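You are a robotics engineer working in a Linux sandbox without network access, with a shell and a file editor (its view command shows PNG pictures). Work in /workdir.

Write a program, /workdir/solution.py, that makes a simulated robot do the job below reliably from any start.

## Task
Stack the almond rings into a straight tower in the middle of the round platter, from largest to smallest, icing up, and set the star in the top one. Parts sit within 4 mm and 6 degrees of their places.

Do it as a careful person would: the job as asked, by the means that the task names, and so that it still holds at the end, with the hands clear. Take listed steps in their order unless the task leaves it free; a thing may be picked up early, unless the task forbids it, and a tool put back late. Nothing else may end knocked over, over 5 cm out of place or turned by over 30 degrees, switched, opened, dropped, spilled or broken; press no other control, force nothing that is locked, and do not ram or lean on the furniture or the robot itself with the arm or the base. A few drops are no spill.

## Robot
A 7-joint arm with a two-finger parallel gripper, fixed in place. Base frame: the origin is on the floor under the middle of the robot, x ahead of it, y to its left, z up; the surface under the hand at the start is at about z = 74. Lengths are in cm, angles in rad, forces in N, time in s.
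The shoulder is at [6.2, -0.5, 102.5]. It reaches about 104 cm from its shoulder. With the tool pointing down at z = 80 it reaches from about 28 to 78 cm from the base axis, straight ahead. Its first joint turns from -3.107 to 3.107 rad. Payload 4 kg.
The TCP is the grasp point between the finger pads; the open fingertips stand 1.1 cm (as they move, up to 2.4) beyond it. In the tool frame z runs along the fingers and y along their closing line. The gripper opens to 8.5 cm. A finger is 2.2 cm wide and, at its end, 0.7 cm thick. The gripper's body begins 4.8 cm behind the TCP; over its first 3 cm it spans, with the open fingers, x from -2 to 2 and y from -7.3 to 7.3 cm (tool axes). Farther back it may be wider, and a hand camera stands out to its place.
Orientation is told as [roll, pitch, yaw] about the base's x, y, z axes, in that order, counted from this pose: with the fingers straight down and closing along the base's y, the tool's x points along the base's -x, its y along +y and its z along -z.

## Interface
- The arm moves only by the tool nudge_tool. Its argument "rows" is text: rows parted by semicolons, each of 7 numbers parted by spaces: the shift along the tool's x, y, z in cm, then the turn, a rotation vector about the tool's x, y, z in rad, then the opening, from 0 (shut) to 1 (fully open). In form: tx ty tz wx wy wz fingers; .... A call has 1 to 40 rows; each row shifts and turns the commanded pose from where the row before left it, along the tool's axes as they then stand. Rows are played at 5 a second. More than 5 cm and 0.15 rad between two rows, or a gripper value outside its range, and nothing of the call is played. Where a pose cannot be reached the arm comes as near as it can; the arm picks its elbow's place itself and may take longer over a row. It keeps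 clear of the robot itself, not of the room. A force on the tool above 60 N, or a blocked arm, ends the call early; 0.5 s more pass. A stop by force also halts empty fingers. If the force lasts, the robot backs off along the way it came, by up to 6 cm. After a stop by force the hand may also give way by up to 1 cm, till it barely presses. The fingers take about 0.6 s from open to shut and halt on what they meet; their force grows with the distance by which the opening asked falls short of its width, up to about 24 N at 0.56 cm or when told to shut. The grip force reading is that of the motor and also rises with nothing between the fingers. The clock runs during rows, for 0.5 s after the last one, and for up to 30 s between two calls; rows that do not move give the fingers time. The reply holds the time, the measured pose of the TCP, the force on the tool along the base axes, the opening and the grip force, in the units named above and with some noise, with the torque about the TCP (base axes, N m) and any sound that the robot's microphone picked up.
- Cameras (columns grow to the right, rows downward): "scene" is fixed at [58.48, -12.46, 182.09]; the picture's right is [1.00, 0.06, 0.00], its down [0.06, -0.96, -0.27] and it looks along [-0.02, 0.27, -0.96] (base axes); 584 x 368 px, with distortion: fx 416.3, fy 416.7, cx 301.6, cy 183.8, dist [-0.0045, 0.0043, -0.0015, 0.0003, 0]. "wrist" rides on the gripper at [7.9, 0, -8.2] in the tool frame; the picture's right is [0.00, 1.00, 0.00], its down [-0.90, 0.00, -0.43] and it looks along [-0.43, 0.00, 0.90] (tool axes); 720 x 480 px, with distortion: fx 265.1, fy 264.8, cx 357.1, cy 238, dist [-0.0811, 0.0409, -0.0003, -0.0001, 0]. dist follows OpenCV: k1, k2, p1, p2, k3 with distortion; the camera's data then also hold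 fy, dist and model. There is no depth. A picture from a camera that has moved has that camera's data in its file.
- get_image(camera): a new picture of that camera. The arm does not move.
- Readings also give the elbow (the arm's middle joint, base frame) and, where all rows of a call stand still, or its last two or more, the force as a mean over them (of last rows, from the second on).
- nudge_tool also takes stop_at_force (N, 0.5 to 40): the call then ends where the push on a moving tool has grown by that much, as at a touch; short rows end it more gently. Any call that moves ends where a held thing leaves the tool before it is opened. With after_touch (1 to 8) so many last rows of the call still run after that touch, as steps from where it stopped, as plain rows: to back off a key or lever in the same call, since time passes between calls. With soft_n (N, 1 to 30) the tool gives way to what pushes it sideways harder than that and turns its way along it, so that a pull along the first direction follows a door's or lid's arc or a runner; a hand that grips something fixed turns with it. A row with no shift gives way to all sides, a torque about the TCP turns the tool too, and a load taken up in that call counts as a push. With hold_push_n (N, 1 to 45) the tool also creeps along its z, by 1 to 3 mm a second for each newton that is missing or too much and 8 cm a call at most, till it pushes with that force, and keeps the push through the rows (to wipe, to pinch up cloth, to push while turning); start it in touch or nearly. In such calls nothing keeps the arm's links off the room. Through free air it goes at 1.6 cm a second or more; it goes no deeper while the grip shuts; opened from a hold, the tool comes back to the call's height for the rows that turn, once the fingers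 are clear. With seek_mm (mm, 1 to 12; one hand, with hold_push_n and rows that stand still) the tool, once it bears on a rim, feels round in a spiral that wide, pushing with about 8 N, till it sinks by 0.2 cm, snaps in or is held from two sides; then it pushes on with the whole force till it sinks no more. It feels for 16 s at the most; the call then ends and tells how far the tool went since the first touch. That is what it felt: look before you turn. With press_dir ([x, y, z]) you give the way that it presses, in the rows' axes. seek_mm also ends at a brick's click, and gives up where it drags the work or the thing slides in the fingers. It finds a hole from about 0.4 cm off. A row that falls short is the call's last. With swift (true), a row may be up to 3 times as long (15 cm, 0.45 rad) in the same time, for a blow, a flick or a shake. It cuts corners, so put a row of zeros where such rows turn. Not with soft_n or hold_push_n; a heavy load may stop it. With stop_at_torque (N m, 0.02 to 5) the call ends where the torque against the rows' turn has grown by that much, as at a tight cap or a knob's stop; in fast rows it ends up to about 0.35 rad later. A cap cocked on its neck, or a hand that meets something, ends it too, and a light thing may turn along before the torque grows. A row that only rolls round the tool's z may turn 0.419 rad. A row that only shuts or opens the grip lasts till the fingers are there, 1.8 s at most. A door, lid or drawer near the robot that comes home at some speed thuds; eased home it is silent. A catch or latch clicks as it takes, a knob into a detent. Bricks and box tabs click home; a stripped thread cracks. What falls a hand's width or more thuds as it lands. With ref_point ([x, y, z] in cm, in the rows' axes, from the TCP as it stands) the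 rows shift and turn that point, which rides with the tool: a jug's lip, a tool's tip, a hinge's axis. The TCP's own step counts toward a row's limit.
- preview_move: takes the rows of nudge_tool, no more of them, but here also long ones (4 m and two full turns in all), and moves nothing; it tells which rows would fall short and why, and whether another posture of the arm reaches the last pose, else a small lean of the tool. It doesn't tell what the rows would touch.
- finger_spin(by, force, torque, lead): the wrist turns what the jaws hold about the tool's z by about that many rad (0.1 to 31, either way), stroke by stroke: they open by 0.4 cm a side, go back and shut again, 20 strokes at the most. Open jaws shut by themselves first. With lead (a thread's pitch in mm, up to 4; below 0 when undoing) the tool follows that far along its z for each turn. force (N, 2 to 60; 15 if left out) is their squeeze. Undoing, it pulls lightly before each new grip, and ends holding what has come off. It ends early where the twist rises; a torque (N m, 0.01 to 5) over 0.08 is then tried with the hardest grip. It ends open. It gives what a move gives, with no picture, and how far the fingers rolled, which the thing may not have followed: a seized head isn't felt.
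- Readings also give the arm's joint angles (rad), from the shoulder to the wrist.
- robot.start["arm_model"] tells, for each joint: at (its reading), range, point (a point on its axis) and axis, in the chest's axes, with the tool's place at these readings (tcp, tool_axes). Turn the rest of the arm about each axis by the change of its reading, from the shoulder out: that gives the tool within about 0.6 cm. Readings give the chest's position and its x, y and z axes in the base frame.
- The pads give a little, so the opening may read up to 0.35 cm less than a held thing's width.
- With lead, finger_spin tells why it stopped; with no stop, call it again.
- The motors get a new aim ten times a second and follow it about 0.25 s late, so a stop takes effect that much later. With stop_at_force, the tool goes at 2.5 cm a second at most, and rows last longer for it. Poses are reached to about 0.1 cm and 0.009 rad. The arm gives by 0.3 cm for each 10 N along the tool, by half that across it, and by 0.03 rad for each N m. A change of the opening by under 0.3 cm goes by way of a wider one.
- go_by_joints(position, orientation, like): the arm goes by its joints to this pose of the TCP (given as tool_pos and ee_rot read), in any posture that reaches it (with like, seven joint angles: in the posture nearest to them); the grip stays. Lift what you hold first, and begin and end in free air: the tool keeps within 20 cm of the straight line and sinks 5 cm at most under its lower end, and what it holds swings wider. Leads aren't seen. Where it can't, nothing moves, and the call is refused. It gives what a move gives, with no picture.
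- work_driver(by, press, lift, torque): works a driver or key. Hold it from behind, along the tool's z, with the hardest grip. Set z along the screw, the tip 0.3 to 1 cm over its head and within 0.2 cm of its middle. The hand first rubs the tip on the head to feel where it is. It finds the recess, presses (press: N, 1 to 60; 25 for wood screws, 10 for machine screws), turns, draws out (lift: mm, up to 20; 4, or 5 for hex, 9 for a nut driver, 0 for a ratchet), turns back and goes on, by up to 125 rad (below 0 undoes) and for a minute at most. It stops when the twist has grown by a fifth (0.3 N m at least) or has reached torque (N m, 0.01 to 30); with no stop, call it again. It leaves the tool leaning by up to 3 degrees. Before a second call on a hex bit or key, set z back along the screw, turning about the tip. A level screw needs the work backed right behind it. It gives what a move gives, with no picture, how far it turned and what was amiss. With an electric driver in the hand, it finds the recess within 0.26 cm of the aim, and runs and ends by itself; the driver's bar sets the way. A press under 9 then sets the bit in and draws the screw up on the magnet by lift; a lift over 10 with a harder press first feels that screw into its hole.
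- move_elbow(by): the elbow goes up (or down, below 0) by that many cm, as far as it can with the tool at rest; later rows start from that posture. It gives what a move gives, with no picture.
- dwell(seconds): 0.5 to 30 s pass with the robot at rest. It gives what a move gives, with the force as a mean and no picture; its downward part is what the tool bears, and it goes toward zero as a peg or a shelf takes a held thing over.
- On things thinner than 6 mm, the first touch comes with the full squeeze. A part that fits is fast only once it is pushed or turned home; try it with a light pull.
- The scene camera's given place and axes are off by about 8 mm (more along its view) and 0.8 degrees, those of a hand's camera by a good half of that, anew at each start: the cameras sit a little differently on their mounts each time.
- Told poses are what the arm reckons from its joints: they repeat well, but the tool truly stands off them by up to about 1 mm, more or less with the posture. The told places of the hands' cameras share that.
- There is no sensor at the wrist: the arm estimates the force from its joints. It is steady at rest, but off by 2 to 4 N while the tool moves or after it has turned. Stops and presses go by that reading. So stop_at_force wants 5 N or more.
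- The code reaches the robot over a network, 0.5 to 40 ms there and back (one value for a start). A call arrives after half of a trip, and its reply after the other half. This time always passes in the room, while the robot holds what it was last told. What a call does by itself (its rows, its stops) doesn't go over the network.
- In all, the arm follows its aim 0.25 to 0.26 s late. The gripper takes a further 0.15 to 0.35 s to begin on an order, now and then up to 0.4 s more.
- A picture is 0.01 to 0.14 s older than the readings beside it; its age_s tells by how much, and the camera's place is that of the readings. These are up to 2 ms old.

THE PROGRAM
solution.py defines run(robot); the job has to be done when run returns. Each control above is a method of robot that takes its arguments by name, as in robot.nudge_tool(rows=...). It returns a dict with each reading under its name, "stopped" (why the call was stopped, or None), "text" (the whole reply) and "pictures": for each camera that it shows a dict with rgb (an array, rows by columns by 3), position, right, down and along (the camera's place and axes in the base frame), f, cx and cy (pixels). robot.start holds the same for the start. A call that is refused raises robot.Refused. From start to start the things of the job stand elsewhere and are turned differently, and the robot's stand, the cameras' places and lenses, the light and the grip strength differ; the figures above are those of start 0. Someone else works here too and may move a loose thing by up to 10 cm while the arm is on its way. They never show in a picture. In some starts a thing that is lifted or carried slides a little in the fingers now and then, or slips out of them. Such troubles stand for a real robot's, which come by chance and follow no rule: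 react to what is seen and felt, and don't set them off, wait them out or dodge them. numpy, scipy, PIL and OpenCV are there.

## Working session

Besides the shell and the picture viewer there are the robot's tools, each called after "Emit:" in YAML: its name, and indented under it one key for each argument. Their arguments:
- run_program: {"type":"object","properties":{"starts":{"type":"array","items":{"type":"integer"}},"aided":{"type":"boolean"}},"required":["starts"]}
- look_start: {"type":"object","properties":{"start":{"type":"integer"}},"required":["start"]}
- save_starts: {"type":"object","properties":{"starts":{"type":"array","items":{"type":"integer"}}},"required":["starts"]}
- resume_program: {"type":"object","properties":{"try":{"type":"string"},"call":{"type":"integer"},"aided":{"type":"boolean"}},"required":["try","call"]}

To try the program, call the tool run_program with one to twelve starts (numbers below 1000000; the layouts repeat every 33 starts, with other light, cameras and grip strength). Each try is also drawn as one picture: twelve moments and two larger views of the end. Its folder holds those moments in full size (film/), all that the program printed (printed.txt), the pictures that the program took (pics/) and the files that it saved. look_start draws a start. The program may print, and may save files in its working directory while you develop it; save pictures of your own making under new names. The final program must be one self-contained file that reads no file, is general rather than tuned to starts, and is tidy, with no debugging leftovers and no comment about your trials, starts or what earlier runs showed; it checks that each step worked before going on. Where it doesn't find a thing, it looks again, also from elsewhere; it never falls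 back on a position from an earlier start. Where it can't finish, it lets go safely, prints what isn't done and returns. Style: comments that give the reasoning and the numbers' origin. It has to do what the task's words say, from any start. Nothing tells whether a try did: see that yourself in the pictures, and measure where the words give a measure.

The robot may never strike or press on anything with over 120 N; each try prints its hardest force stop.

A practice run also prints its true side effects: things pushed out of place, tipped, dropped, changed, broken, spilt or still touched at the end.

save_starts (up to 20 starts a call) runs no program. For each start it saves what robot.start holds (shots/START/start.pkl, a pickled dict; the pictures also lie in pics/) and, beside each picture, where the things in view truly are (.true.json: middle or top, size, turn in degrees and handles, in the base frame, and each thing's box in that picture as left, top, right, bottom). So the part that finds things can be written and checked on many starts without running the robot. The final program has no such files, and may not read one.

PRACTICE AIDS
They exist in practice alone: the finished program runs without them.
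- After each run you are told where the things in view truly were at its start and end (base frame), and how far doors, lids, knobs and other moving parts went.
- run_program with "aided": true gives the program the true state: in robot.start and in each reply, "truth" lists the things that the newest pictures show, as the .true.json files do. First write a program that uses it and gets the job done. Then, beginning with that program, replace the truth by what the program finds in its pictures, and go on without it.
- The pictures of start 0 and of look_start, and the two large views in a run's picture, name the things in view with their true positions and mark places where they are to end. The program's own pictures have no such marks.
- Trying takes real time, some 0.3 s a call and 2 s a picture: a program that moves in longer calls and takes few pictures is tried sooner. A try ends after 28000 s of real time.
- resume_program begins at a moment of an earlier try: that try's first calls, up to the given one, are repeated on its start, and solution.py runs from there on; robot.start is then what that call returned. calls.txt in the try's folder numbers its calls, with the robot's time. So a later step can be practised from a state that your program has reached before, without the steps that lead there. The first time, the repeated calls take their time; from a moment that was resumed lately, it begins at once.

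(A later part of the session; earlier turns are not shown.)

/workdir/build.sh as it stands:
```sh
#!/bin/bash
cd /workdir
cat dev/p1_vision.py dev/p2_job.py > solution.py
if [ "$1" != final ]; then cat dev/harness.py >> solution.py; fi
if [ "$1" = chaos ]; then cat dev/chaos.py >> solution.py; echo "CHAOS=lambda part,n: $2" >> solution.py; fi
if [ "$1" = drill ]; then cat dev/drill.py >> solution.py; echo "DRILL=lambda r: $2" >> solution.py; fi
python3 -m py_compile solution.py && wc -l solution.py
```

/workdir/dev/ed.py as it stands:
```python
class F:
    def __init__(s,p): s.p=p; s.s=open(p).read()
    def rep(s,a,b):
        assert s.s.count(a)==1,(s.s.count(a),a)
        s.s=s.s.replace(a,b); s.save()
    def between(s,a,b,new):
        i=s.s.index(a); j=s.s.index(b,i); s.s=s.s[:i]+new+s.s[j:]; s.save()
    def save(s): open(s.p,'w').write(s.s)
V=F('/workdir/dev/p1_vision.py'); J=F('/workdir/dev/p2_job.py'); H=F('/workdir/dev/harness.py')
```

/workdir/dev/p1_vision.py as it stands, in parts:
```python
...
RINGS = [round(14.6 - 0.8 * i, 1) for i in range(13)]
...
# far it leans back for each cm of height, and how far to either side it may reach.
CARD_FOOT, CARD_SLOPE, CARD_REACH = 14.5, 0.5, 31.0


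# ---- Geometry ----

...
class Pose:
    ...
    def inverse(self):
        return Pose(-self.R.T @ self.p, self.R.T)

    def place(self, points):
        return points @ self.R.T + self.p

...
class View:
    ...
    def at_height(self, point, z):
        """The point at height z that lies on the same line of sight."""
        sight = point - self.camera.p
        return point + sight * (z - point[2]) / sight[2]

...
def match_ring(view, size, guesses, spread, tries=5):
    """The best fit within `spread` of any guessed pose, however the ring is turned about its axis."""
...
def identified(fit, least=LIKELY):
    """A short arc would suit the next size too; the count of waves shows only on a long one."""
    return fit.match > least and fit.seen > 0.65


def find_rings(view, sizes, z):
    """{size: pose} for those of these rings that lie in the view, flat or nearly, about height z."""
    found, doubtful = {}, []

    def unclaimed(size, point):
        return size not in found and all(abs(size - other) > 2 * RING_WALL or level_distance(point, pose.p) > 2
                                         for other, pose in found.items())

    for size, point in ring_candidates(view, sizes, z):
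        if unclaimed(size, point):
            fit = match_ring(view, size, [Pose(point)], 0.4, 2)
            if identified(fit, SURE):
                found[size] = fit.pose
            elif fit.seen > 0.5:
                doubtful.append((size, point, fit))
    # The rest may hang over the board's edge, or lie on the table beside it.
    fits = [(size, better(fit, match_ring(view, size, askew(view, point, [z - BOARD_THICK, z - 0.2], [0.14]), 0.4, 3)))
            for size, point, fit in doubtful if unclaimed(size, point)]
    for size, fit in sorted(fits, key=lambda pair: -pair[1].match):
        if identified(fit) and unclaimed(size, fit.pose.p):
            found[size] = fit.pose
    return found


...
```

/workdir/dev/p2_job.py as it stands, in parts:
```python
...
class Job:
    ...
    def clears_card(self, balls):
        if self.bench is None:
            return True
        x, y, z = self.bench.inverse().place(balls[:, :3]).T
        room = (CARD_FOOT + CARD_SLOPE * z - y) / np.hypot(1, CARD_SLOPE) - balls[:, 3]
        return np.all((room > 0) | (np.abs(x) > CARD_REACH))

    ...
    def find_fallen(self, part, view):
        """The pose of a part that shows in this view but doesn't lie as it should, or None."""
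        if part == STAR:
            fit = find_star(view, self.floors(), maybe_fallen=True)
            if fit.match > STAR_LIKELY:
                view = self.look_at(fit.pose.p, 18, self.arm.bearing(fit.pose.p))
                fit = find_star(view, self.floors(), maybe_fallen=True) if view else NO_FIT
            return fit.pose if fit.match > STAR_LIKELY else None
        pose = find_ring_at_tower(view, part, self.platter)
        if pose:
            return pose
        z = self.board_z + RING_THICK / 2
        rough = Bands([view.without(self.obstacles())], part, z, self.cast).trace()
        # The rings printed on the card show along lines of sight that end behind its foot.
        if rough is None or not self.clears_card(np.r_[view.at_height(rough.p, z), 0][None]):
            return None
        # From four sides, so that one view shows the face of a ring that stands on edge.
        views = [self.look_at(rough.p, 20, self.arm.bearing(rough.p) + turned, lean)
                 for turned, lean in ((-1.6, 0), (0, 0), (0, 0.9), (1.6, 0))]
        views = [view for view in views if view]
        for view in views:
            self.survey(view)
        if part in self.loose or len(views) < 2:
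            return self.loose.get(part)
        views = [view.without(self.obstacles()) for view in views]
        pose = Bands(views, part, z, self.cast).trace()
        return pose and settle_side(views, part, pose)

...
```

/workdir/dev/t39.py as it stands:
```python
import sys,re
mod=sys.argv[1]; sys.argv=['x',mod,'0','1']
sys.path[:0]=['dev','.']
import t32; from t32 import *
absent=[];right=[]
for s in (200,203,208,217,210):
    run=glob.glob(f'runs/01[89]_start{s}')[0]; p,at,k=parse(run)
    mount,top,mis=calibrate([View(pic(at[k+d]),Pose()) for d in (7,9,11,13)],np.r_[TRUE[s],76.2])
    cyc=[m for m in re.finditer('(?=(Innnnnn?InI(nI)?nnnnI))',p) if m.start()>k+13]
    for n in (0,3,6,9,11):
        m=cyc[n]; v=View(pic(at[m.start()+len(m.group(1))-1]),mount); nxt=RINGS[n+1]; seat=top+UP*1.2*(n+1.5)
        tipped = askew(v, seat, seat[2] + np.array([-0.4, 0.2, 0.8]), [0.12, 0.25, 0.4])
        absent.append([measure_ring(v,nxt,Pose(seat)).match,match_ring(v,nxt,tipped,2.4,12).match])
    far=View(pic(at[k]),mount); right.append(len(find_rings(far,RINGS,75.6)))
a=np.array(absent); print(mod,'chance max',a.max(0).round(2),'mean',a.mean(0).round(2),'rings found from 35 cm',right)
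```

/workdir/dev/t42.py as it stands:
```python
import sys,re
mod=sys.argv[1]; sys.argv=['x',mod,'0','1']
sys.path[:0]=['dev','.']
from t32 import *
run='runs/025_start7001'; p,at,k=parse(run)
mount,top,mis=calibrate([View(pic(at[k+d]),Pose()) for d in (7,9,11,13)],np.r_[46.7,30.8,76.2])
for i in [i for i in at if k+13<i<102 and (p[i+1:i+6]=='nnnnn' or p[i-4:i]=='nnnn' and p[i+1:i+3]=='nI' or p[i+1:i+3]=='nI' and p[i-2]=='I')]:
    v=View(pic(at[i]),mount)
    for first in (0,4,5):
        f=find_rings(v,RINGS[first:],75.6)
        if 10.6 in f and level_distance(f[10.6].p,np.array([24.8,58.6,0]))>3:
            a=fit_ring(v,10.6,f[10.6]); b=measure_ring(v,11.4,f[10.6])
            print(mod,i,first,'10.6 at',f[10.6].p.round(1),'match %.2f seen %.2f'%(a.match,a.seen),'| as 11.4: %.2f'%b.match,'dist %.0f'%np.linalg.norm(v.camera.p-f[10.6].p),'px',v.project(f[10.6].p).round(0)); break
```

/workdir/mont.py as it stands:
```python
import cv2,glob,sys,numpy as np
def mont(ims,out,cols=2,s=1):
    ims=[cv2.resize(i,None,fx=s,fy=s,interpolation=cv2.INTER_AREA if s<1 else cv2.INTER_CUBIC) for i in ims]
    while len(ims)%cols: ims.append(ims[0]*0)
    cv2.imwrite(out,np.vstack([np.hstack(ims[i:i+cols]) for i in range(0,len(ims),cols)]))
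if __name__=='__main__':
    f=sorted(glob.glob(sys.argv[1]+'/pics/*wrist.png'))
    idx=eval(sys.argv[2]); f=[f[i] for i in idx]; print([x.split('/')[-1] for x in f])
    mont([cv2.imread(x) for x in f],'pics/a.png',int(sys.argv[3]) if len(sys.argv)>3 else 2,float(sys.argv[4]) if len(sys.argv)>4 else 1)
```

```bash
cd /workdir && cat > /tmp/e.py <<'E'
import sys; sys.path.insert(0,'dev')
from ed import *
V.rep('''def find_rings(view, sizes, z):
''','''def beats_next_sizes(view, size, fit):
    """From afar, where a stroke is one pixel wide, a ring may just pass for the next size too."""
    return all(match_ring(view, other, [fit.pose], 0.4, 2).match < fit.match
               for other in RINGS if 0 < abs(other - size) < 1)


def find_rings(view, sizes, z):
''')
V.rep('''        if identified(fit) and unclaimed(size, fit.pose.p):
''','''        if identified(fit) and unclaimed(size, fit.pose.p) and beats_next_sizes(view, size, fit):
''')
V.rep('''CARD_FOOT, CARD_SLOPE, CARD_REACH = 14.5, 0.5, 31.0
''','''CARD_FOOT, CARD_SLOPE, CARD_REACH = 14.5, 0.5, 31.0
# How far the table may reach from the platter's middle, to either side and to the front.
TABLE_SIDE, TABLE_FRONT = 58.0, 26.0
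''')
J.rep('''        # The rings printed on the card show along lines of sight that end behind its foot.
        if rough is None or not self.clears_card(np.r_[view.at_height(rough.p, z), 0][None]):
            return None
''','''        if rough is None:
            return None
        # The rings printed on the card show along lines of sight that end behind its foot, and what
        # shows beyond the table's edge is furniture or floor.
        x, y, _ = self.bench.inverse().place(rough.p)
        if abs(x) > TABLE_SIDE or y < -TABLE_FRONT or not self.clears_card(np.r_[view.at_height(rough.p, z), 0][None]):
            return None
''')
E
python3 /tmp/e.py; (python3 dev/t42.py p1_vision > /tmp/a.txt 2>&1 & python3 dev/t39.py p1_vision > /tmp/b.txt 2>&1; wait; cat /tmp/a.txt /tmp/b.txt); awk 'length>120' dev/p1_vision.py dev/p2_job.py; tail -1 runs/017_start1/solution.py; sed -n 1,30p dev/chaos.py | cut -c1-160
```

```text
p1_vision chance max [0.43 0.43] mean [0.35 0.35] rings found from 35 cm [7, 8, 6, 6, 9]
CHAOS=lambda part,n: n<1 and (part==STAR or part in (12.2,9.8,8.2,6.6,5.8,5.0))


# ===== chaos: open the fingers somewhere along a lift or carry =====
_rng=np.random.default_rng(); _dropped=Counter()
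_carry=Job.carry; _play=Arm.play
def carry(self,point):
    if CHAOS(self.held,_dropped[self.held]) and self.held not in self.tower and point[2]>self.platter[2]+.3:
        _dropped[self.held]+=1; _S['drop']=self.held
    return _carry(self,point)
def play(self,poses,**o):
    part=_S.pop('drop',None)
    if part is None: return _play(self,poses,**o)
    poses=poses[:40]; k=int(_rng.integers(0,len(poses)-1)); rows=[]; aim=self.aim; _S['at']=poses[min(k+1,len(poses)-1)].p-_S['job'].platter
    for i,pose in enumerate(poses):
        st=aim.inverse()*pose; aim=pose
        rows.append(' '.join('%.5f'%v for v in [*st.p,*turn_between(np.eye(3),st.R),0 if i<k else min(1,(_S["job"].jaws.width+1.1)/8.5)]))
    self.aim=aim; self.note(self.robot.nudge_tool(rows=';'.join(rows),swift=False)); self.aim=self.tool
    self.robot.get_image(camera='scene'); self.robot.get_image(camera='wrist')
    t=_T[3.8 if part==STAR else part]
    _say('DROP',part,'k',k,len(poses),'at r%.0f z%.0f'%(np.hypot(*_S['at'][:2]),_S['at'][2]),'-> r%.1f z%.1f tilt %s'%(level_distance(np.array(t['centre']),_S['
    _S['job'].held=None
    return False
Job.carry=carry; Arm.play=play
```

```bash
cd /workdir && ./build.sh final && cp solution.py dev/v2_final_c.py && ./build.sh chaos "n<1 and (part==STAR or part in (12.2,9.8,8.2,6.6,5.8,5.0))"
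```

```text
1563 solution.py
1667 solution.py
```

Emit:
run_program:
  starts: [309,359,7001]
  aided: true

```text
start 309: the program ran to its end; ended at 685 s after 379 calls; force stops 0; side effects: ring topper on the floor; picture: runs/026_start309/film.png
truly, at the start (base frame, cm): cake platter middle [53.0, 37.8, 75.6], turned -46.0 degrees; almond ring middle [19.7, 54.9, 75.6], turned -46.0 degrees; almond ring middle [58.0, 14.7, 75.6], turned -9.0 degrees; almond ring middle [81.1, 14.6, 75.6], turned 28.0 degrees; almond ring middle [42.6, 54.2, 75.6], turned 65.0 degrees; almond ring middle [69.1, 2.6, 75.6], turned 102.0 degrees; almond ring middle [32.2, 66.4, 75.6], turned 139.0 degrees; almond ring middle [69.5, 27.3, 75.6], turned 176.0 degrees; almond ring middle [30.4, 42.4, 75.6], turned -147.0 degrees; almond ring middle [37.4, 31.0, 75.6], turned -110.0 degrees; almond ring middle [19.7, 54.9, 75.6], turned -73.0 degrees; almond ring middle [58.0, 14.7, 75.6], turned -36.0 degrees; almond ring middle [81.1, 14.6, 75.6], turned 1.0 degrees; almond ring middle [42.6, 54.2, 75.6], turned 38.0 degrees; star topper middle [40.1, 18.7, 76.6], turned 95.0 degrees
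truly, at the end (base frame, cm): cake platter middle [53.0, 37.8, 75.6], turned -46.0 degrees; almond ring middle [53.1, 37.8, 76.8], turned -66.0 degrees; almond ring middle [53.1, 37.9, 78.0], turned -2.0 degrees; almond ring middle [53.0, 37.8, 79.2], turned -9.0 degrees; almond ring middle [53.1, 37.9, 80.4], turned 45.0 degrees; almond ring middle [53.0, 37.8, 81.6], turned 144.0 degrees; almond ring middle [53.1, 37.8, 82.8], turned 105.0 degrees; almond ring middle [53.1, 37.8, 84.0], turned -174.0 degrees; almond ring middle [53.0, 37.8, 85.2], turned -178.0 degrees; almond ring middle [53.0, 37.8, 86.4], turned -121.0 degrees; almond ring middle [53.1, 37.9, 87.6], turned -113.0 degrees; almond ring middle [53.1, 37.9, 88.8], turned 65.0 degrees; almond ring middle [53.0, 37.9, 90.0], turned 22.0 degrees; almond ring middle [53.0, 37.8, 91.2], turned 25.0 degrees; star topper middle [30.4, -9.5, 1.3], turned -130.0 degrees
Stopped: the star is nowhere to be seen.
Not in place: the star.
attempts {12.2: 2, 9.8: 2, 8.2: 2, 6.6: 3, 5.8: 2, 5.0: 2, 'star': 2} searches 9 doubted set() cpu 146

start 359: the program ran to its end; ended at 672 s after 372 calls; force stops 0; side effects: ring topper on the floor; picture: runs/026_start359/film.png
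truly, at the start (base frame, cm): cake platter middle [52.8, 24.6, 75.6], turned -44.0 degrees; almond ring middle [19.0, 40.8, 75.6], turned -44.0 degrees; almond ring middle [58.4, 1.7, 75.6], turned -7.0 degrees; almond ring middle [81.5, 2.2, 75.6], turned 30.0 degrees; almond ring middle [42.0, 40.7, 75.6], turned 67.0 degrees; almond ring middle [72.8, -14.2, 75.6], turned 85.0 degrees; almond ring middle [31.2, 52.6, 75.6], turned 141.0 degrees; almond ring middle [69.6, 14.5, 75.6], turned 178.0 degrees; almond ring middle [30.1, 28.5, 75.6], turned -145.0 degrees; almond ring middle [37.4, 17.3, 75.6], turned -108.0 degrees; almond ring middle [19.0, 40.8, 75.6], turned -71.0 degrees; almond ring middle [58.4, 1.7, 75.6], turned -34.0 degrees; almond ring middle [81.5, 2.2, 75.6], turned 3.0 degrees; almond ring middle [42.0, 40.7, 75.6], turned 40.0 degrees; star topper middle [44.8, 10.6, 77.6], turned -106.0 degrees; grey work board middle [49.7, 21.4, 74.5], turned -44.0 degrees
truly, at the end (base frame, cm): cake platter middle [52.8, 24.6, 75.6], turned -44.0 degrees; almond ring middle [52.9, 24.6, 76.8], turned -106.0 degrees; almond ring middle [52.8, 24.6, 78.0], turned 20.0 degrees; almond ring middle [52.9, 24.6, 79.2], turned -12.0 degrees; almond ring middle [52.9, 24.6, 80.4], turned 38.0 degrees; almond ring middle [52.8, 24.6, 81.6], turned 130.0 degrees; almond ring middle [52.8, 24.5, 82.8], turned 105.0 degrees; almond ring middle [52.9, 24.5, 84.0], turned -176.0 degrees; almond ring middle [52.8, 24.6, 85.2], turned -159.0 degrees; almond ring middle [52.9, 24.7, 86.4], turned -160.0 degrees; almond ring middle [52.8, 24.6, 87.6], turned -111.0 degrees; almond ring middle [52.9, 24.7, 88.8], turned -42.0 degrees; almond ring middle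 [52.8, 24.7, 90.0], turned 26.0 degrees; almond ring middle [52.8, 24.6, 91.2], turned 12.0 degrees
Stopped: the star is nowhere to be seen.
Not in place: the star.
attempts {12.2: 3, 9.8: 2, 8.2: 2, 6.6: 2, 5.8: 2, 5.0: 3, 'star': 2} searches 9 doubted set() cpu 137

start 7001: the program ran to its end; ended at 841 s after 460 calls; force stops 0; side effects: none; picture: runs/026_start7001/film.png
truly, at the start (base frame, cm): cake platter middle [46.7, 30.8, 75.6], turned -44.0 degrees; almond ring middle [12.7, 46.6, 75.6], turned -44.0 degrees; almond ring middle [52.5, 8.0, 75.6], turned -7.0 degrees; almond ring middle [75.6, 8.7, 75.6], turned 30.0 degrees; almond ring middle [35.7, 46.8, 75.6], turned 67.0 degrees; almond ring middle [65.1, -5.7, 75.6], turned 56.0 degrees; almond ring middle [24.8, 58.6, 75.6], turned 141.0 degrees; almond ring middle [63.5, 21.0, 75.6], turned 178.0 degrees; almond ring middle [23.9, 34.5, 75.6], turned -145.0 degrees; almond ring middle [33.0, 21.2, 75.6], turned -35.0 degrees; almond ring middle [12.7, 46.6, 75.6], turned -71.0 degrees; almond ring middle [52.5, 8.0, 75.6], turned -34.0 degrees; almond ring middle [75.6, 8.7, 75.6], turned 3.0 degrees; almond ring middle [35.7, 46.8, 75.6], turned 40.0 degrees; star topper middle [36.6, 13.0, 77.6], turned 155.0 degrees; grey work board middle [43.6, 27.5, 74.5], turned -44.0 degrees
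truly, at the end (base frame, cm): cake platter middle [46.7, 30.8, 75.6], turned -44.0 degrees; almond ring middle [46.7, 30.8, 76.8], turned -83.0 degrees; almond ring middle [46.6, 30.8, 78.0], turned 20.0 degrees; almond ring middle [46.6, 30.9, 79.2], turned 56.0 degrees; almond ring middle [46.6, 30.9, 80.4], turned 38.0 degrees; almond ring middle [46.7, 30.9, 81.6], turned 90.0 degrees; almond ring middle [46.6, 30.9, 82.8], turned 103.0 degrees; almond ring middle [46.6, 30.9, 84.0], turned -165.0 degrees; almond ring middle [46.5, 30.9, 85.2], turned -178.0 degrees; almond ring middle [46.6, 30.9, 86.4], turned -52.0 degrees; almond ring middle [46.6, 30.9, 87.6], turned -112.0 degrees; almond ring middle [46.6, 30.9, 88.8], turned -12.0 degrees; almond ring middle [46.6, 30.7, 90.0], turned 36.0 degrees; almond ring middle [46.7, 30.8, 91.2], turned -64.0 degrees; star topper middle [46.8, 30.8, 93.2], turned -44.0 degrees; grey work board middle [43.6, 27.5, 74.5], turned -44.0 degrees
All rings and the star are in place.
attempts {12.2: 2, 11.4: 2, 9.8: 2, 8.2: 3, 6.6: 2, 5.8: 3, 5.0: 4, 'star': 4} searches 10 doubted {5.0} cpu 147
```

```bash
cd /workdir && ./build.sh final && cmp solution.py dev/v2_final_c.py; grep -h "DROP star" runs/0*/log.txt | cut -c1-110 | sed 's/^[^D]*//' ; for s in 309 359; do echo == $s; grep -n -A4 "DROP star" runs/026_start$s/log.txt | cut -c1-170; done; python3 - <<'E'
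import pickle,glob,re,os,cv2
from mont import mont
ims=[]
for s in (309,359):
    run=f'runs/026_start{s}'
    fs=sorted(glob.glob(run+'/pics/*.png')); sc=[i for i,f in enumerate(fs) if 'scene' in f][-1]
    ims+=[cv2.resize(cv2.imread(fs[i]),(480,320)) for i in (sc-1,sc,sc+1)]
mont(ims,'pics/a.png',3,0.85)
E
```

```text
1563 solution.py
DROP star k 4 25 at r23 z11 -> r34.6 z16.4 tilt 49
DROP star k 1 9 at r11 z15 -> r10.9 z77.6 tilt 0
DROP star k 11 19 at r3 z22 -> r12.2 z76.3 tilt 109
DROP star k 4 10 at r6 z22 -> r19.7 z76.3 tilt 110
DROP star k 5 14 at r12 z17 -> r14.9 z77.6 tilt 0
DROP star k 0 11 at r18 z11 -> r22.5 z76.3 tilt 109
DROP star k 10 17 at r6 z22 -> r14.1 z76.3 tilt 109
DROP star k 0 10 at r14 z12 -> r14.9 z77.6 tilt 0
DROP star k 2 11 at r15 z14 -> r20.4 z76.0 tilt 120
DROP star k 6 11 at r3 z22 -> r50.0 z13.9 tilt 57
DROP star k 6 15 at r7 z22 -> r21.5 z2.4 tilt 128
DROP star k 8 10 at r0 z24 -> r0.3 z93.2 tilt 0
== 309
756:DROP star k 6 11 at r3 z22 -> r50.0 z13.9 tilt 57
757-  #337 rows 1  t 584.4 [52.83, 37.63, 99.76] e [0.01, 0.0, 0.0] w 3.53 J [0.4, 0.9, -0.8, 0.9, 0.5, 1.6, 1.4]  
758-  #338 rows 5  t 585.9 [52.78, 37.72, 105.78] e [-0.05, 0.09, 0.02] w 3.53 J [0.4, 0.8, -0.8, 0.7, 0.5, 1.7, 1.4]  
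759- deliver -> False  0.1s
760-advance -> None  0.8s
== 359
740:DROP star k 6 15 at r7 z22 -> r21.5 z2.4 tilt 128
741-  #330 rows 1  t 571.5 [52.62, 24.68, 99.7] e [0.0, -0.01, 0.0] w 3.51 J [0.3, 0.6, -0.4, 1.2, 0.2, 1.4, 1.7]  
742-  #331 rows 5  t 573.1 [52.58, 24.64, 105.77] e [-0.04, -0.05, 0.07] w 3.51 J [0.3, 0.6, -0.4, 1.1, 0.2, 1.5, 1.7]  
743- deliver -> False  0.1s
744-advance -> None  0.7s
```

View /workdir/pics/a.png

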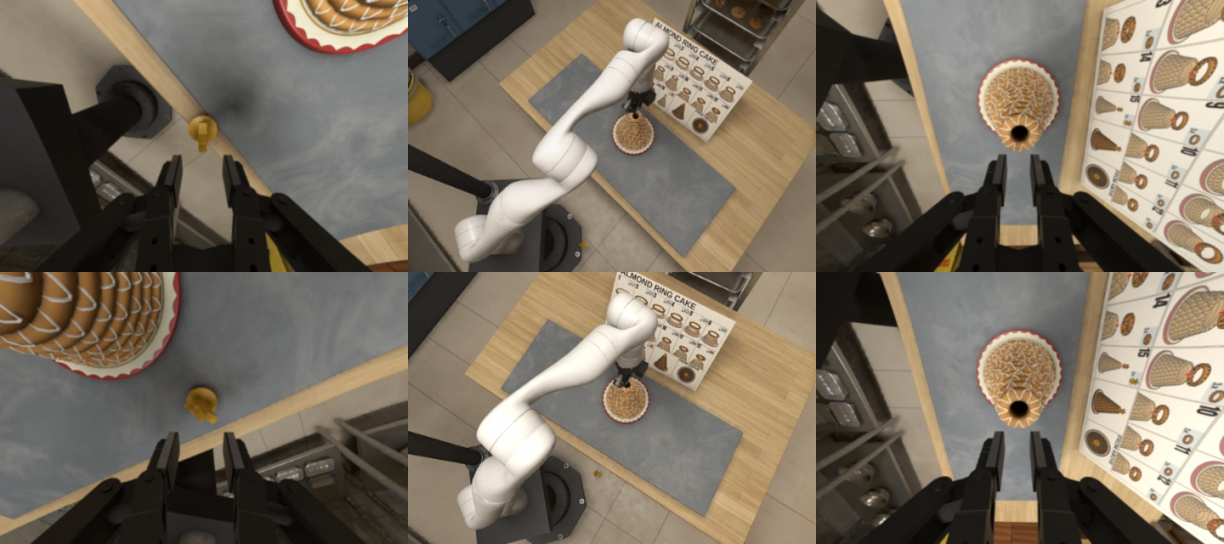

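Emit:
run_program:
  starts: [1001,2002,3003,4004,5005,6006,8118,31416,161803,271828,424242,900001]

```text
start 1001: the program ran to its end; ended at 443 s after 257 calls; force stops 0; side effects: none; picture: runs/027_start1001/film.png
truly, at the start (base frame, cm): cake platter middle [55.0, 36.6, 75.6], turned -45.0 degrees; almond ring middle [21.5, 53.4, 75.6], turned -45.0 degrees; almond ring middle [60.1, 13.5, 75.6], turned -8.0 degrees; almond ring middle [83.2, 13.6, 75.6], turned 29.0 degrees; almond ring middle [44.5, 52.9, 75.6], turned 66.0 degrees; almond ring middle [71.3, 1.4, 75.6], turned 103.0 degrees; almond ring middle [34.0, 65.0, 75.6], turned 140.0 degrees; almond ring middle [71.5, 26.2, 75.6], turned 177.0 degrees; almond ring middle [32.4, 41.0, 75.6], turned -146.0 degrees; almond ring middle [39.4, 29.6, 75.6], turned -109.0 degrees; almond ring middle [21.5, 53.4, 75.6], turned -72.0 degrees; almond ring middle [60.1, 13.5, 75.6], turned -35.0 degrees; almond ring middle [83.2, 13.6, 75.6], turned 2.0 degrees; almond ring middle [44.5, 52.9, 75.6], turned 39.0 degrees; star topper middle [48.9, 24.7, 77.6], turned -133.0 degrees; grey work board middle [51.8, 33.4, 74.5], turned -45.0 degrees
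truly, at the end (base frame, cm): cake platter middle [55.0, 36.6, 75.6], turned -45.0 degrees; almond ring middle [55.0, 36.6, 76.8], turned -90.0 degrees; almond ring middle [54.9, 36.6, 78.0], turned 19.0 degrees; almond ring middle [54.9, 36.6, 79.2], turned 35.0 degrees; almond ring middle [55.0, 36.6, 80.4], turned 47.0 degrees; almond ring middle [55.0, 36.6, 81.6], turned 147.0 degrees; almond ring middle [55.0, 36.6, 82.8], turned 133.0 degrees; almond ring middle [55.0, 36.6, 84.0], turned 177.0 degrees; almond ring middle [55.0, 36.6, 85.2], turned -178.0 degrees; almond ring middle [55.0, 36.6, 86.4], turned -117.0 degrees; almond ring middle [55.0, 36.5, 87.6], turned -113.0 degrees; almond ring middle [55.1, 36.6, 88.8], turned -17.0 degrees; almond ring middle [55.0, 36.6, 90.0], turned 29.0 degrees; almond ring middle [55.0, 36.5, 91.2], turned 0.0 degrees; star topper middle [55.0, 36.5, 93.2], turned 135.0 degrees; grey work board middle [51.8, 33.4, 74.5], turned -45.0 degrees
All rings and the star are in place.

start 2002: the program ran to its end; ended at 392 s after 237 calls; force stops 0; side effects: none; picture: runs/027_start2002/film.png
truly, at the start (base frame, cm): cake platter middle [40.2, 36.5, 75.6], turned -46.0 degrees; almond ring middle [6.8, 53.5, 75.6], turned -46.0 degrees; almond ring middle [45.3, 13.5, 75.6], turned -9.0 degrees; almond ring middle [68.4, 13.5, 75.6], turned 28.0 degrees; almond ring middle [29.7, 52.9, 75.6], turned 65.0 degrees; almond ring middle [56.5, 1.4, 75.6], turned 102.0 degrees; almond ring middle [19.3, 65.0, 75.6], turned 139.0 degrees; almond ring middle [56.7, 26.1, 75.6], turned 176.0 degrees; almond ring middle [17.6, 41.0, 75.6], turned -147.0 degrees; almond ring middle [26.5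, 27.7, 75.6], turned 12.0 degrees; almond ring middle [6.8, 53.5, 75.6], turned -73.0 degrees; almond ring middle [45.3, 13.5, 75.6], turned -36.0 degrees; almond ring middle [68.4, 13.5, 75.6], turned 1.0 degrees; almond ring middle [29.7, 52.9, 75.6], turned 38.0 degrees; star topper middle [33.3, 21.4, 77.6], turned -46.0 degrees; grey work board middle [37.0, 33.4, 74.5], turned -46.0 degrees
truly, at the end (base frame, cm): cake platter middle [40.2, 36.5, 75.6], turned -46.0 degrees; almond ring middle [40.3, 36.6, 76.8], turned -86.0 degrees; almond ring middle [40.2, 36.6, 78.0], turned 11.0 degrees; almond ring middle [40.2, 36.6, 79.2], turned 65.0 degrees; almond ring middle [40.3, 36.6, 80.4], turned 44.0 degrees; almond ring middle [40.2, 36.6, 81.6], turned 159.0 degrees; almond ring middle [40.3, 36.6, 82.8], turned 104.0 degrees; almond ring middle [40.2, 36.6, 84.0], turned -154.0 degrees; almond ring middle [40.2, 36.6, 85.2], turned -175.0 degrees; almond ring middle [40.2, 36.6, 86.4], turned 19.0 degrees; almond ring middle [40.2, 36.6, 87.6], turned -113.0 degrees; almond ring middle [40.2, 36.6, 88.8], turned 4.0 degrees; almond ring middle [40.2, 36.5, 90.0], turned 29.0 degrees; almond ring middle [40.2, 36.6, 91.2], turned 26.0 degrees; star topper middle [40.2, 36.6, 93.2], turned -46.0 degrees; grey work board middle [37.0, 33.4, 74.5], turned -46.0 degrees
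All rings and the star are in place.

start 3003: the program ran to its end; ended at 385 s after 237 calls; force stops 0; side effects: none; picture: runs/027_start3003/film.png
truly, at the start (base frame, cm): cake platter middle [57.7, 27.2, 75.6], turned -45.0 degrees; almond ring middle [24.1, 43.8, 75.6], turned -45.0 degrees; almond ring middle [63.1, 4.2, 75.6], turned -8.0 degrees; almond ring middle [86.2, 4.5, 75.6], turned 29.0 degrees; almond ring middle [47.1, 43.5, 75.6], turned 66.0 degrees; almond ring middle [78.4, -11.8, 75.6], turned 67.0 degrees; almond ring middle [36.5, 55.5, 75.6], turned 140.0 degrees; almond ring middle [74.4, 17.0, 75.6], turned 177.0 degrees; almond ring middle [35.1, 31.4, 75.6], turned -146.0 degrees; almond ring middle [42.2, 20.1, 75.6], turned -109.0 degrees; almond ring middle [24.1, 43.8, 75.6], turned -72.0 degrees; almond ring middle [63.1, 4.2, 75.6], turned -35.0 degrees; almond ring middle [86.2, 4.5, 75.6], turned 2.0 degrees; almond ring middle [47.1, 43.5, 75.6], turned 39.0 degrees; star topper middle [44.8, 8.4, 76.6], turned 95.0 degrees; grey work board middle [54.6, 24.0, 74.5], turned -45.0 degrees
truly, at the end (base frame, cm): cake platter middle [57.7, 27.2, 75.6], turned -45.0 degrees; almond ring middle [57.8, 27.2, 76.8], turned -91.0 degrees; almond ring middle [57.8, 27.3, 78.0], turned 19.0 degrees; almond ring middle [57.9, 27.2, 79.2], turned 20.0 degrees; almond ring middle [57.8, 27.2, 80.4], turned 41.0 degrees; almond ring middle [57.8, 27.3, 81.6], turned 64.0 degrees; almond ring middle [57.8, 27.3, 82.8], turned 101.0 degrees; almond ring middle [57.8, 27.3, 84.0], turned 177.0 degrees; almond ring middle [57.8, 27.2, 85.2], turned -164.0 degrees; almond ring middle [57.8, 27.3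, 86.4], turned -117.0 degrees; almond ring middle [57.8, 27.2, 87.6], turned -112.0 degrees; almond ring middle [57.8, 27.3, 88.8], turned -4.0 degrees; almond ring middle [57.8, 27.2, 90.0], turned 29.0 degrees; almond ring middle [57.8, 27.3, 91.2], turned 25.0 degrees; star topper middle [57.7, 27.3, 93.2], turned 134.0 degrees; grey work board middle [54.6, 24.0, 74.5], turned -45.0 degrees
All rings and the star are in place.

start 4004: the program ran to its end; ended at 396 s after 239 calls; force stops 0; side effects: none; picture: runs/027_start4004/film.png
truly, at the start (base frame, cm): cake platter middle [55.0, 36.6, 75.6], turned -45.0 degrees; almond ring middle [21.5, 53.4, 75.6], turned -45.0 degrees; almond ring middle [60.1, 13.5, 75.6], turned -8.0 degrees; almond ring middle [83.2, 13.6, 75.6], turned 29.0 degrees; almond ring middle [44.5, 52.9, 75.6], turned 66.0 degrees; almond ring middle [71.3, 1.4, 75.6], turned 103.0 degrees; almond ring middle [34.0, 65.0, 75.6], turned 140.0 degrees; almond ring middle [71.5, 26.2, 75.6], turned 177.0 degrees; almond ring middle [32.4, 41.0, 75.6], turned -146.0 degrees; almond ring middle [39.4, 29.6, 75.6], turned -109.0 degrees; almond ring middle [21.5, 53.4, 75.6], turned -72.0 degrees; almond ring middle [60.1, 13.5, 75.6], turned -35.0 degrees; almond ring middle [83.2, 13.6, 75.6], turned 2.0 degrees; almond ring middle [44.5, 52.9, 75.6], turned 39.0 degrees; star topper middle [48.9, 24.7, 77.6], turned -133.0 degrees
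truly, at the end (base frame, cm): cake platter middle [57.9, 37.4, 75.6], turned -47.0 degrees; almond ring middle [57.9, 37.5, 76.8], turned -68.0 degrees; almond ring middle [57.9, 37.5, 78.0], turned 1.0 degrees; almond ring middle [57.9, 37.5, 79.2], turned 35.0 degrees; almond ring middle [57.9, 37.5, 80.4], turned 45.0 degrees; almond ring middle [57.9, 37.4, 81.6], turned 145.0 degrees; almond ring middle [57.9, 37.5, 82.8], turned 117.0 degrees; almond ring middle [57.9, 37.5, 84.0], turned 178.0 degrees; almond ring middle [57.9, 37.5, 85.2], turned -180.0 degrees; almond ring middle [57.9, 37.5, 86.4], turned -117.0 degrees; almond ring middle [57.8, 37.4, 87.6], turned -112.0 degrees; almond ring middle [57.9, 37.4, 88.8], turned -17.0 degrees; almond ring middle [57.9, 37.4, 90.0], turned 30.0 degrees; almond ring middle [57.8, 37.4, 91.2], turned 27.0 degrees; star topper middle [57.8, 37.4, 93.2], turned 134.0 degrees; grey work board middle [51.8, 33.4, 74.5], turned -45.0 degrees
All rings and the star are in place.

start 5005: the program ran to its end; ended at 415 s after 245 calls; force stops 0; side effects: none; picture: runs/027_start5005/film.png
truly, at the start (base frame, cm): cake platter middle [40.2, 36.5, 75.6], turned -46.0 degrees; almond ring middle [6.8, 53.5, 75.6], turned -46.0 degrees; almond ring middle [45.3, 13.5, 75.6], turned -9.0 degrees; almond ring middle [68.4, 13.5, 75.6], turned 28.0 degrees; almond ring middle [29.7, 52.9, 75.6], turned 65.0 degrees; almond ring middle [56.5, 1.4, 75.6], turned 102.0 degrees; almond ring middle [19.3, 65.0, 75.6], turned 139.0 degrees; almond ring middle [56.7, 26.1, 75.6], turned 176.0 degrees; almond ring middle [17.6, 41.0, 75.6], turned -147.0 degrees; almond ring middle [26.5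, 27.7, 75.6], turned 12.0 degrees; almond ring middle [6.8, 53.5, 75.6], turned -73.0 degrees; almond ring middle [45.3, 13.5, 75.6], turned -36.0 degrees; almond ring middle [68.4, 13.5, 75.6], turned 1.0 degrees; almond ring middle [29.7, 52.9, 75.6], turned 38.0 degrees; star topper middle [33.3, 21.4, 77.6], turned -46.0 degrees; grey work board middle [37.0, 33.4, 74.5], turned -46.0 degrees
truly, at the end (base frame, cm): cake platter middle [40.2, 36.5, 75.6], turned -46.0 degrees; almond ring middle [40.3, 36.6, 76.8], turned -86.0 degrees; almond ring middle [40.2, 36.6, 78.0], turned 12.0 degrees; almond ring middle [40.2, 36.6, 79.2], turned 65.0 degrees; almond ring middle [40.3, 36.6, 80.4], turned 45.0 degrees; almond ring middle [40.2, 36.6, 81.6], turned 139.0 degrees; almond ring middle [40.3, 36.6, 82.8], turned 105.0 degrees; almond ring middle [40.2, 36.5, 84.0], turned -154.0 degrees; almond ring middle [40.2, 36.6, 85.2], turned -176.0 degrees; almond ring middle [40.2, 36.6, 86.4], turned 20.0 degrees; almond ring middle [40.1, 36.6, 87.6], turned -114.0 degrees; almond ring middle [40.3, 36.6, 88.8], turned -4.0 degrees; almond ring middle [40.2, 36.5, 90.0], turned 28.0 degrees; almond ring middle [40.2, 36.6, 91.2], turned 12.0 degrees; star topper middle [40.1, 36.6, 93.2], turned -46.0 degrees; grey work board middle [37.0, 33.4, 74.5], turned -46.0 degrees
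All rings and the star are in place.

start 6006: the program ran to its end; ended at 399 s after 239 calls; force stops 0; side effects: none; picture: runs/027_start6006/film.png
truly, at the start (base frame, cm): cake platter middle [57.7, 27.2, 75.6], turned -45.0 degrees; almond ring middle [24.1, 43.8, 75.6], turned -45.0 degrees; almond ring middle [63.1, 4.2, 75.6], turned -8.0 degrees; almond ring middle [86.2, 4.5, 75.6], turned 29.0 degrees; almond ring middle [47.1, 43.5, 75.6], turned 66.0 degrees; almond ring middle [78.4, -11.8, 75.6], turned 67.0 degrees; almond ring middle [36.5, 55.5, 75.6], turned 140.0 degrees; almond ring middle [74.4, 17.0, 75.6], turned 177.0 degrees; almond ring middle [35.1, 31.4, 75.6], turned -146.0 degrees; almond ring middle [42.2, 20.1, 75.6], turned -109.0 degrees; almond ring middle [24.1, 43.8, 75.6], turned -72.0 degrees; almond ring middle [63.1, 4.2, 75.6], turned -35.0 degrees; almond ring middle [86.2, 4.5, 75.6], turned 2.0 degrees; almond ring middle [47.1, 43.5, 75.6], turned 39.0 degrees; star topper middle [44.8, 8.4, 76.6], turned 95.0 degrees; grey work board middle [54.6, 24.0, 74.5], turned -45.0 degrees
truly, at the end (base frame, cm): cake platter middle [57.7, 27.2, 75.6], turned -45.0 degrees; almond ring middle [57.7, 27.2, 76.8], turned -89.0 degrees; almond ring middle [57.8, 27.2, 78.0], turned 4.0 degrees; almond ring middle [57.8, 27.3, 79.2], turned 53.0 degrees; almond ring middle [57.7, 27.2, 80.4], turned 42.0 degrees; almond ring middle [57.8, 27.2, 81.6], turned 47.0 degrees; almond ring middle [57.7, 27.2, 82.8], turned 104.0 degrees; almond ring middle [57.8, 27.2, 84.0], turned 178.0 degrees; almond ring middle [57.8, 27.2, 85.2], turned -161.0 degrees; almond ring middle [57.7, 27.2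, 86.4], turned -114.0 degrees; almond ring middle [57.8, 27.2, 87.6], turned -111.0 degrees; almond ring middle [57.7, 27.2, 88.8], turned -18.0 degrees; almond ring middle [57.7, 27.2, 90.0], turned 30.0 degrees; almond ring middle [57.7, 27.2, 91.2], turned 26.0 degrees; star topper middle [57.8, 27.2, 93.2], turned 135.0 degrees; grey work board middle [54.6, 24.0, 74.5], turned -45.0 degrees
All rings and the star are in place.

start 8118: the program ran to its end; ended at 388 s after 237 calls; force stops 0; side effects: none; picture: runs/027_start8118/film.png
truly, at the start (base frame, cm): cake platter middle [57.8, 27.2, 75.6], turned -45.0 degrees; almond ring middle [24.1, 43.7, 75.6], turned -45.0 degrees; almond ring middle [63.1, 4.2, 75.6], turned -8.0 degrees; almond ring middle [86.2, 4.5, 75.6], turned 29.0 degrees; almond ring middle [47.1, 43.4, 75.6], turned 66.0 degrees; almond ring middle [78.4, -11.9, 75.6], turned 67.0 degrees; almond ring middle [36.5, 55.4, 75.6], turned 140.0 degrees; almond ring middle [74.4, 17.0, 75.6], turned 177.0 degrees; almond ring middle [35.1, 31.4, 75.6], turned -146.0 degrees; almond ring middle [42.2, 20.1, 75.6], turned -109.0 degrees; almond ring middle [24.1, 43.7, 75.6], turned -72.0 degrees; almond ring middle [63.1, 4.2, 75.6], turned -35.0 degrees; almond ring middle [86.2, 4.5, 75.6], turned 2.0 degrees; almond ring middle [47.1, 43.4, 75.6], turned 39.0 degrees; star topper middle [44.9, 8.4, 76.6], turned 95.0 degrees; grey work board middle [54.6, 24.0, 74.5], turned -45.0 degrees
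truly, at the end (base frame, cm): cake platter middle [57.8, 27.2, 75.6], turned -45.0 degrees; almond ring middle [57.8, 27.2, 76.8], turned -89.0 degrees; almond ring middle [57.8, 27.2, 78.0], turned 5.0 degrees; almond ring middle [57.8, 27.2, 79.2], turned 52.0 degrees; almond ring middle [57.8, 27.2, 80.4], turned 41.0 degrees; almond ring middle [57.7, 27.2, 81.6], turned 65.0 degrees; almond ring middle [57.8, 27.1, 82.8], turned 102.0 degrees; almond ring middle [57.7, 27.2, 84.0], turned 179.0 degrees; almond ring middle [57.8, 27.2, 85.2], turned -163.0 degrees; almond ring middle [57.8, 27.2, 86.4], turned -116.0 degrees; almond ring middle [57.8, 27.2, 87.6], turned -111.0 degrees; almond ring middle [57.8, 27.2, 88.8], turned -18.0 degrees; almond ring middle [57.7, 27.1, 90.0], turned 30.0 degrees; almond ring middle [57.7, 27.1, 91.2], turned 26.0 degrees; star topper middle [57.7, 27.1, 93.2], turned 135.0 degrees; grey work board middle [54.6, 24.0, 74.5], turned -45.0 degrees
All rings and the star are in place.

start 31416: the program ran to its end; ended at 409 s after 241 calls; force stops 0; side effects: none; picture: runs/027_start31416/film.png
truly, at the start (base frame, cm): cake platter middle [57.7, 27.2, 75.6], turned -45.0 degrees; almond ring middle [24.1, 43.8, 75.6], turned -45.0 degrees; almond ring middle [63.1, 4.2, 75.6], turned -8.0 degrees; almond ring middle [86.2, 4.5, 75.6], turned 29.0 degrees; almond ring middle [47.1, 43.5, 75.6], turned 66.0 degrees; almond ring middle [78.4, -11.8, 75.6], turned 67.0 degrees; almond ring middle [36.5, 55.5, 75.6], turned 140.0 degrees; almond ring middle [74.4, 17.0, 75.6], turned 177.0 degrees; almond ring middle [35.1, 31.4, 75.6], turned -146.0 degrees; almond ring middle [42.2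, 20.1, 75.6], turned -109.0 degrees; almond ring middle [24.1, 43.8, 75.6], turned -72.0 degrees; almond ring middle [63.1, 4.2, 75.6], turned -35.0 degrees; almond ring middle [86.2, 4.5, 75.6], turned 2.0 degrees; almond ring middle [47.1, 43.5, 75.6], turned 39.0 degrees; star topper middle [44.8, 8.4, 76.6], turned 95.0 degrees; grey work board middle [54.6, 24.0, 74.5], turned -45.0 degrees
truly, at the end (base frame, cm): cake platter middle [57.7, 27.2, 75.6], turned -45.0 degrees; almond ring middle [57.8, 27.3, 76.8], turned -90.0 degrees; almond ring middle [57.8, 27.2, 78.0], turned 6.0 degrees; almond ring middle [57.7, 27.3, 79.2], turned 41.0 degrees; almond ring middle [57.8, 27.3, 80.4], turned 41.0 degrees; almond ring middle [57.8, 27.3, 81.6], turned 49.0 degrees; almond ring middle [57.8, 27.3, 82.8], turned 99.0 degrees; almond ring middle [57.8, 27.3, 84.0], turned 179.0 degrees; almond ring middle [57.8, 27.3, 85.2], turned -163.0 degrees; almond ring middle [57.8, 27.3, 86.4], turned -115.0 degrees; almond ring middle [57.8, 27.1, 87.6], turned -111.0 degrees; almond ring middle [57.7, 27.3, 88.8], turned -19.0 degrees; almond ring middle [57.8, 27.2, 90.0], turned 30.0 degrees; almond ring middle [57.9, 27.3, 91.2], turned 25.0 degrees; star topper middle [57.9, 27.3, 93.2], turned 135.0 degrees; grey work board middle [54.6, 24.0, 74.5], turned -45.0 degrees
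All rings and the star are in place.

start 161803: the program ran to its end; ended at 398 s after 241 calls; force stops 0; side effects: none; picture: runs/027_start161803/film.png
truly, at the start (base frame, cm): cake platter middle [49.7, -22.0, 75.6], turned -91.0 degrees; almond ring middle [38.2, 13.7, 75.6], turned -91.0 degrees; almond ring middle [36.9, -41.8, 75.6], turned -54.0 degrees; almond ring middle [53.1, -58.3, 75.6], turned -17.0 degrees; almond ring middle [54.0, -3.1, 75.6], turned 20.0 degrees; almond ring middle [36.1, -58.3, 75.6], turned 57.0 degrees; almond ring middle [55.2, 12.9, 75.6], turned 94.0 degrees; almond ring middle [53.9, -41.1, 75.6], turned 131.0 degrees; almond ring middle [37.0, -2.8, 75.6], turned 168.0 degrees; almond ring middle [33.8, -15.8, 75.6], turned -155.0 degrees; almond ring middle [38.2, 13.7, 75.6], turned -118.0 degrees; almond ring middle [36.9, -41.8, 75.6], turned -81.0 degrees; almond ring middle [53.1, -58.3, 75.6], turned -44.0 degrees; almond ring middle [54.0, -3.1, 75.6], turned -7.0 degrees; star topper middle [31.1, -26.0, 77.6], turned 27.0 degrees; grey work board middle [45.2, -22.0, 74.5], turned -91.0 degrees
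truly, at the end (base frame, cm): cake platter middle [49.7, -22.0, 75.6], turned -91.0 degrees; almond ring middle [49.7, -22.0, 76.8], turned -144.0 degrees; almond ring middle [49.8, -22.0, 78.0], turned -35.0 degrees; almond ring middle [49.7, -22.0, 79.2], turned -44.0 degrees; almond ring middle [49.7, -22.1, 80.4], turned 5.0 degrees; almond ring middle [49.8, -22.1, 81.6], turned 109.0 degrees; almond ring middle [49.6, -22.1, 82.8], turned 42.0 degrees; almond ring middle [49.7, -22.0, 84.0], turned 150.0 degrees; almond ring middle [49.7, -22.0, 85.2], turned 130.0 degrees; almond ring middle [49.7, -22.0, 86.4], turned -159.0 degrees; almond ring middle [49.8, -22.0, 87.6], turned -171.0 degrees; almond ring middle [49.7, -22.1, 88.8], turned -55.0 degrees; almond ring middle [49.7, -22.0, 90.0], turned -25.0 degrees; almond ring middle [49.7, -22.0, 91.2], turned -35.0 degrees; star topper middle [49.7, -21.9, 93.2], turned -90.0 degrees; grey work board middle [45.2, -22.0, 74.5], turned -91.0 degrees
All rings and the star are in place.

start 271828: the program ran to its end; ended at 402 s after 239 calls; force stops 0; side effects: none; picture: runs/027_start271828/film.png
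truly, at the start (base frame, cm): cake platter middle [45.9, 38.9, 75.6], turned -45.0 degrees; almond ring middle [12.4, 55.5, 75.6], turned -45.0 degrees; almond ring middle [51.3, 15.9, 75.6], turned -8.0 degrees; almond ring middle [74.4, 16.2, 75.6], turned 29.0 degrees; almond ring middle [35.3, 55.2, 75.6], turned 66.0 degrees; almond ring middle [62.6, 3.9, 75.6], turned 103.0 degrees; almond ring middle [24.7, 67.2, 75.6], turned 140.0 degrees; almond ring middle [62.6, 28.7, 75.6], turned 177.0 degrees; almond ring middle [20.8, 43.8, 75.6], turned 50.0 degrees; almond ring middle [30.4, 31.8, 75.6], turned -109.0 degrees; almond ring middle [12.4, 55.5, 75.6], turned -72.0 degrees; almond ring middle [51.3, 15.9, 75.6], turned -35.0 degrees; almond ring middle [74.4, 16.2, 75.6], turned 2.0 degrees; almond ring middle [35.3, 55.2, 75.6], turned 39.0 degrees; star topper middle [38.0, 26.0, 77.6], turned 146.0 degrees; grey work board middle [42.8, 35.7, 74.5], turned -45.0 degrees
truly, at the end (base frame, cm): cake platter middle [45.9, 38.9, 75.6], turned -45.0 degrees; almond ring middle [46.0, 39.0, 76.8], turned -81.0 degrees; almond ring middle [45.9, 39.0, 78.0], turned 13.0 degrees; almond ring middle [45.9, 39.0, 79.2], turned 52.0 degrees; almond ring middle [45.9, 39.0, 80.4], turned 45.0 degrees; almond ring middle [46.0, 39.0, 81.6], turned 144.0 degrees; almond ring middle [46.0, 38.9, 82.8], turned 117.0 degrees; almond ring middle [46.0, 39.0, 84.0], turned -169.0 degrees; almond ring middle [45.9, 38.9, 85.2], turned 16.0 degrees; almond ring middle [46.0, 39.0, 86.4], turned -117.0 degrees; almond ring middle [45.9, 39.0, 87.6], turned -113.0 degrees; almond ring middle [46.0, 38.9, 88.8], turned -2.0 degrees; almond ring middle [45.9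, 38.9, 90.0], turned 28.0 degrees; almond ring middle [46.0, 38.9, 91.2], turned 27.0 degrees; star topper middle [46.0, 38.9, 93.2], turned 135.0 degrees; grey work board middle [42.8, 35.7, 74.5], turned -45.0 degrees
All rings and the star are in place.

start 424242: the program ran to its end; ended at 411 s after 248 calls; force stops 0; side effects: none; picture: runs/027_start424242/film.png
truly, at the start (base frame, cm): cake platter middle [50.1, -16.2, 75.6], turned -91.0 degrees; almond ring middle [38.5, 19.5, 75.6], turned -91.0 degrees; almond ring middle [37.4, -36.0, 75.6], turned -54.0 degrees; almond ring middle [53.7, -52.4, 75.6], turned -17.0 degrees; almond ring middle [54.3, 2.8, 75.6], turned 20.0 degrees; almond ring middle [36.8, -59.8, 75.6], turned 165.0 degrees; almond ring middle [55.5, 18.8, 75.6], turned 94.0 degrees; almond ring middle [54.4, -35.2, 75.6], turned 131.0 degrees; almond ring middle [37.3, 3.0, 75.6], turned 168.0 degrees; almond ring middle [34.2, -10.0, 75.6], turned -155.0 degrees; almond ring middle [38.5, 19.5, 75.6], turned -118.0 degrees; almond ring middle [37.4, -36.0, 75.6], turned -81.0 degrees; almond ring middle [53.7, -52.4, 75.6], turned -44.0 degrees; almond ring middle [54.3, 2.8, 75.6], turned -7.0 degrees; star topper middle [27.4, 1.1, 76.6], turned 29.0 degrees; grey work board middle [45.6, -16.1, 74.5], turned -91.0 degrees
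truly, at the end (base frame, cm): cake platter middle [50.1, -16.2, 75.6], turned -91.0 degrees; almond ring middle [50.1, -16.2, 76.8], turned -127.0 degrees; almond ring middle [50.2, -16.2, 78.0], turned -30.0 degrees; almond ring middle [50.2, -16.1, 79.2], turned 4.0 degrees; almond ring middle [50.1, -16.2, 80.4], turned 2.0 degrees; almond ring middle [50.1, -16.1, 81.6], turned -152.0 degrees; almond ring middle [50.1, -16.2, 82.8], turned 60.0 degrees; almond ring middle [50.1, -16.2, 84.0], turned 148.0 degrees; almond ring middle [50.1, -16.2, 85.2], turned 144.0 degrees; almond ring middle [50.1, -16.1, 86.4], turned -143.0 degrees; almond ring middle [50.1, -16.2, 87.6], turned -173.0 degrees; almond ring middle [50.1, -16.2, 88.8], turned -55.0 degrees; almond ring middle [50.1, -16.2, 90.0], turned -5.0 degrees; almond ring middle [50.2, -16.2, 91.2], turned -36.0 degrees; star topper middle [50.1, -16.3, 93.2], turned 89.0 degrees; grey work board middle [45.6, -16.1, 74.5], turned -91.0 degrees
All rings and the star are in place.

start 900001: the program ran to its end; ended at 415 s after 246 calls; force stops 0; side effects: none; picture: runs/027_start900001/film.png
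truly, at the start (base frame, cm): cake platter middle [54.0, 37.7, 75.6], turned -44.0 degrees; almond ring middle [20.3, 53.9, 75.6], turned -44.0 degrees; almond ring middle [59.6, 14.8, 75.6], turned -7.0 degrees; almond ring middle [82.7, 15.2, 75.6], turned 30.0 degrees; almond ring middle [43.2, 53.8, 75.6], turned 67.0 degrees; almond ring middle [73.5, -1.6, 75.6], turned -170.0 degrees; almond ring middle [32.5, 65.7, 75.6], turned 141.0 degrees; almond ring middle [70.8, 27.6, 75.6], turned 178.0 degrees; almond ring middle [31.4, 41.6, 75.6], turned -145.0 degrees; almond ring middle [38.6, 30.4, 75.6], turned -108.0 degrees; almond ring middle [20.3, 53.9, 75.6], turned -71.0 degrees; almond ring middle [59.6, 14.8, 75.6], turned -34.0 degrees; almond ring middle [82.7, 15.2, 75.6], turned 3.0 degrees; almond ring middle [43.2, 53.8, 75.6], turned 40.0 degrees; star topper middle [45.9, 23.4, 77.6], turned 59.0 degrees; grey work board middle [50.9, 34.4, 74.5], turned -44.0 degrees
truly, at the end (base frame, cm): cake platter middle [54.0, 37.7, 75.6], turned -44.0 degrees; almond ring middle [54.1, 37.7, 76.8], turned -67.0 degrees; almond ring middle [54.1, 37.7, 78.0], turned 1.0 degrees; almond ring middle [54.1, 37.7, 79.2], turned 35.0 degrees; almond ring middle [54.1, 37.7, 80.4], turned 47.0 degrees; almond ring middle [54.1, 37.7, 81.6], turned -129.0 degrees; almond ring middle [54.1, 37.8, 82.8], turned 134.0 degrees; almond ring middle [54.1, 37.7, 84.0], turned 179.0 degrees; almond ring middle [54.1, 37.7, 85.2], turned -163.0 degrees; almond ring middle [54.1, 37.7, 86.4], turned -115.0 degrees; almond ring middle [54.0, 37.6, 87.6], turned -96.0 degrees; almond ring middle [54.1, 37.7, 88.8], turned -16.0 degrees; almond ring middle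 [54.1, 37.7, 90.0], turned 29.0 degrees; almond ring middle [54.1, 37.8, 91.2], turned 27.0 degrees; star topper middle [54.0, 37.8, 93.2], turned 136.0 degrees; grey work board middle [50.9, 34.4, 74.5], turned -44.0 degrees
All rings and the star are in place.
```

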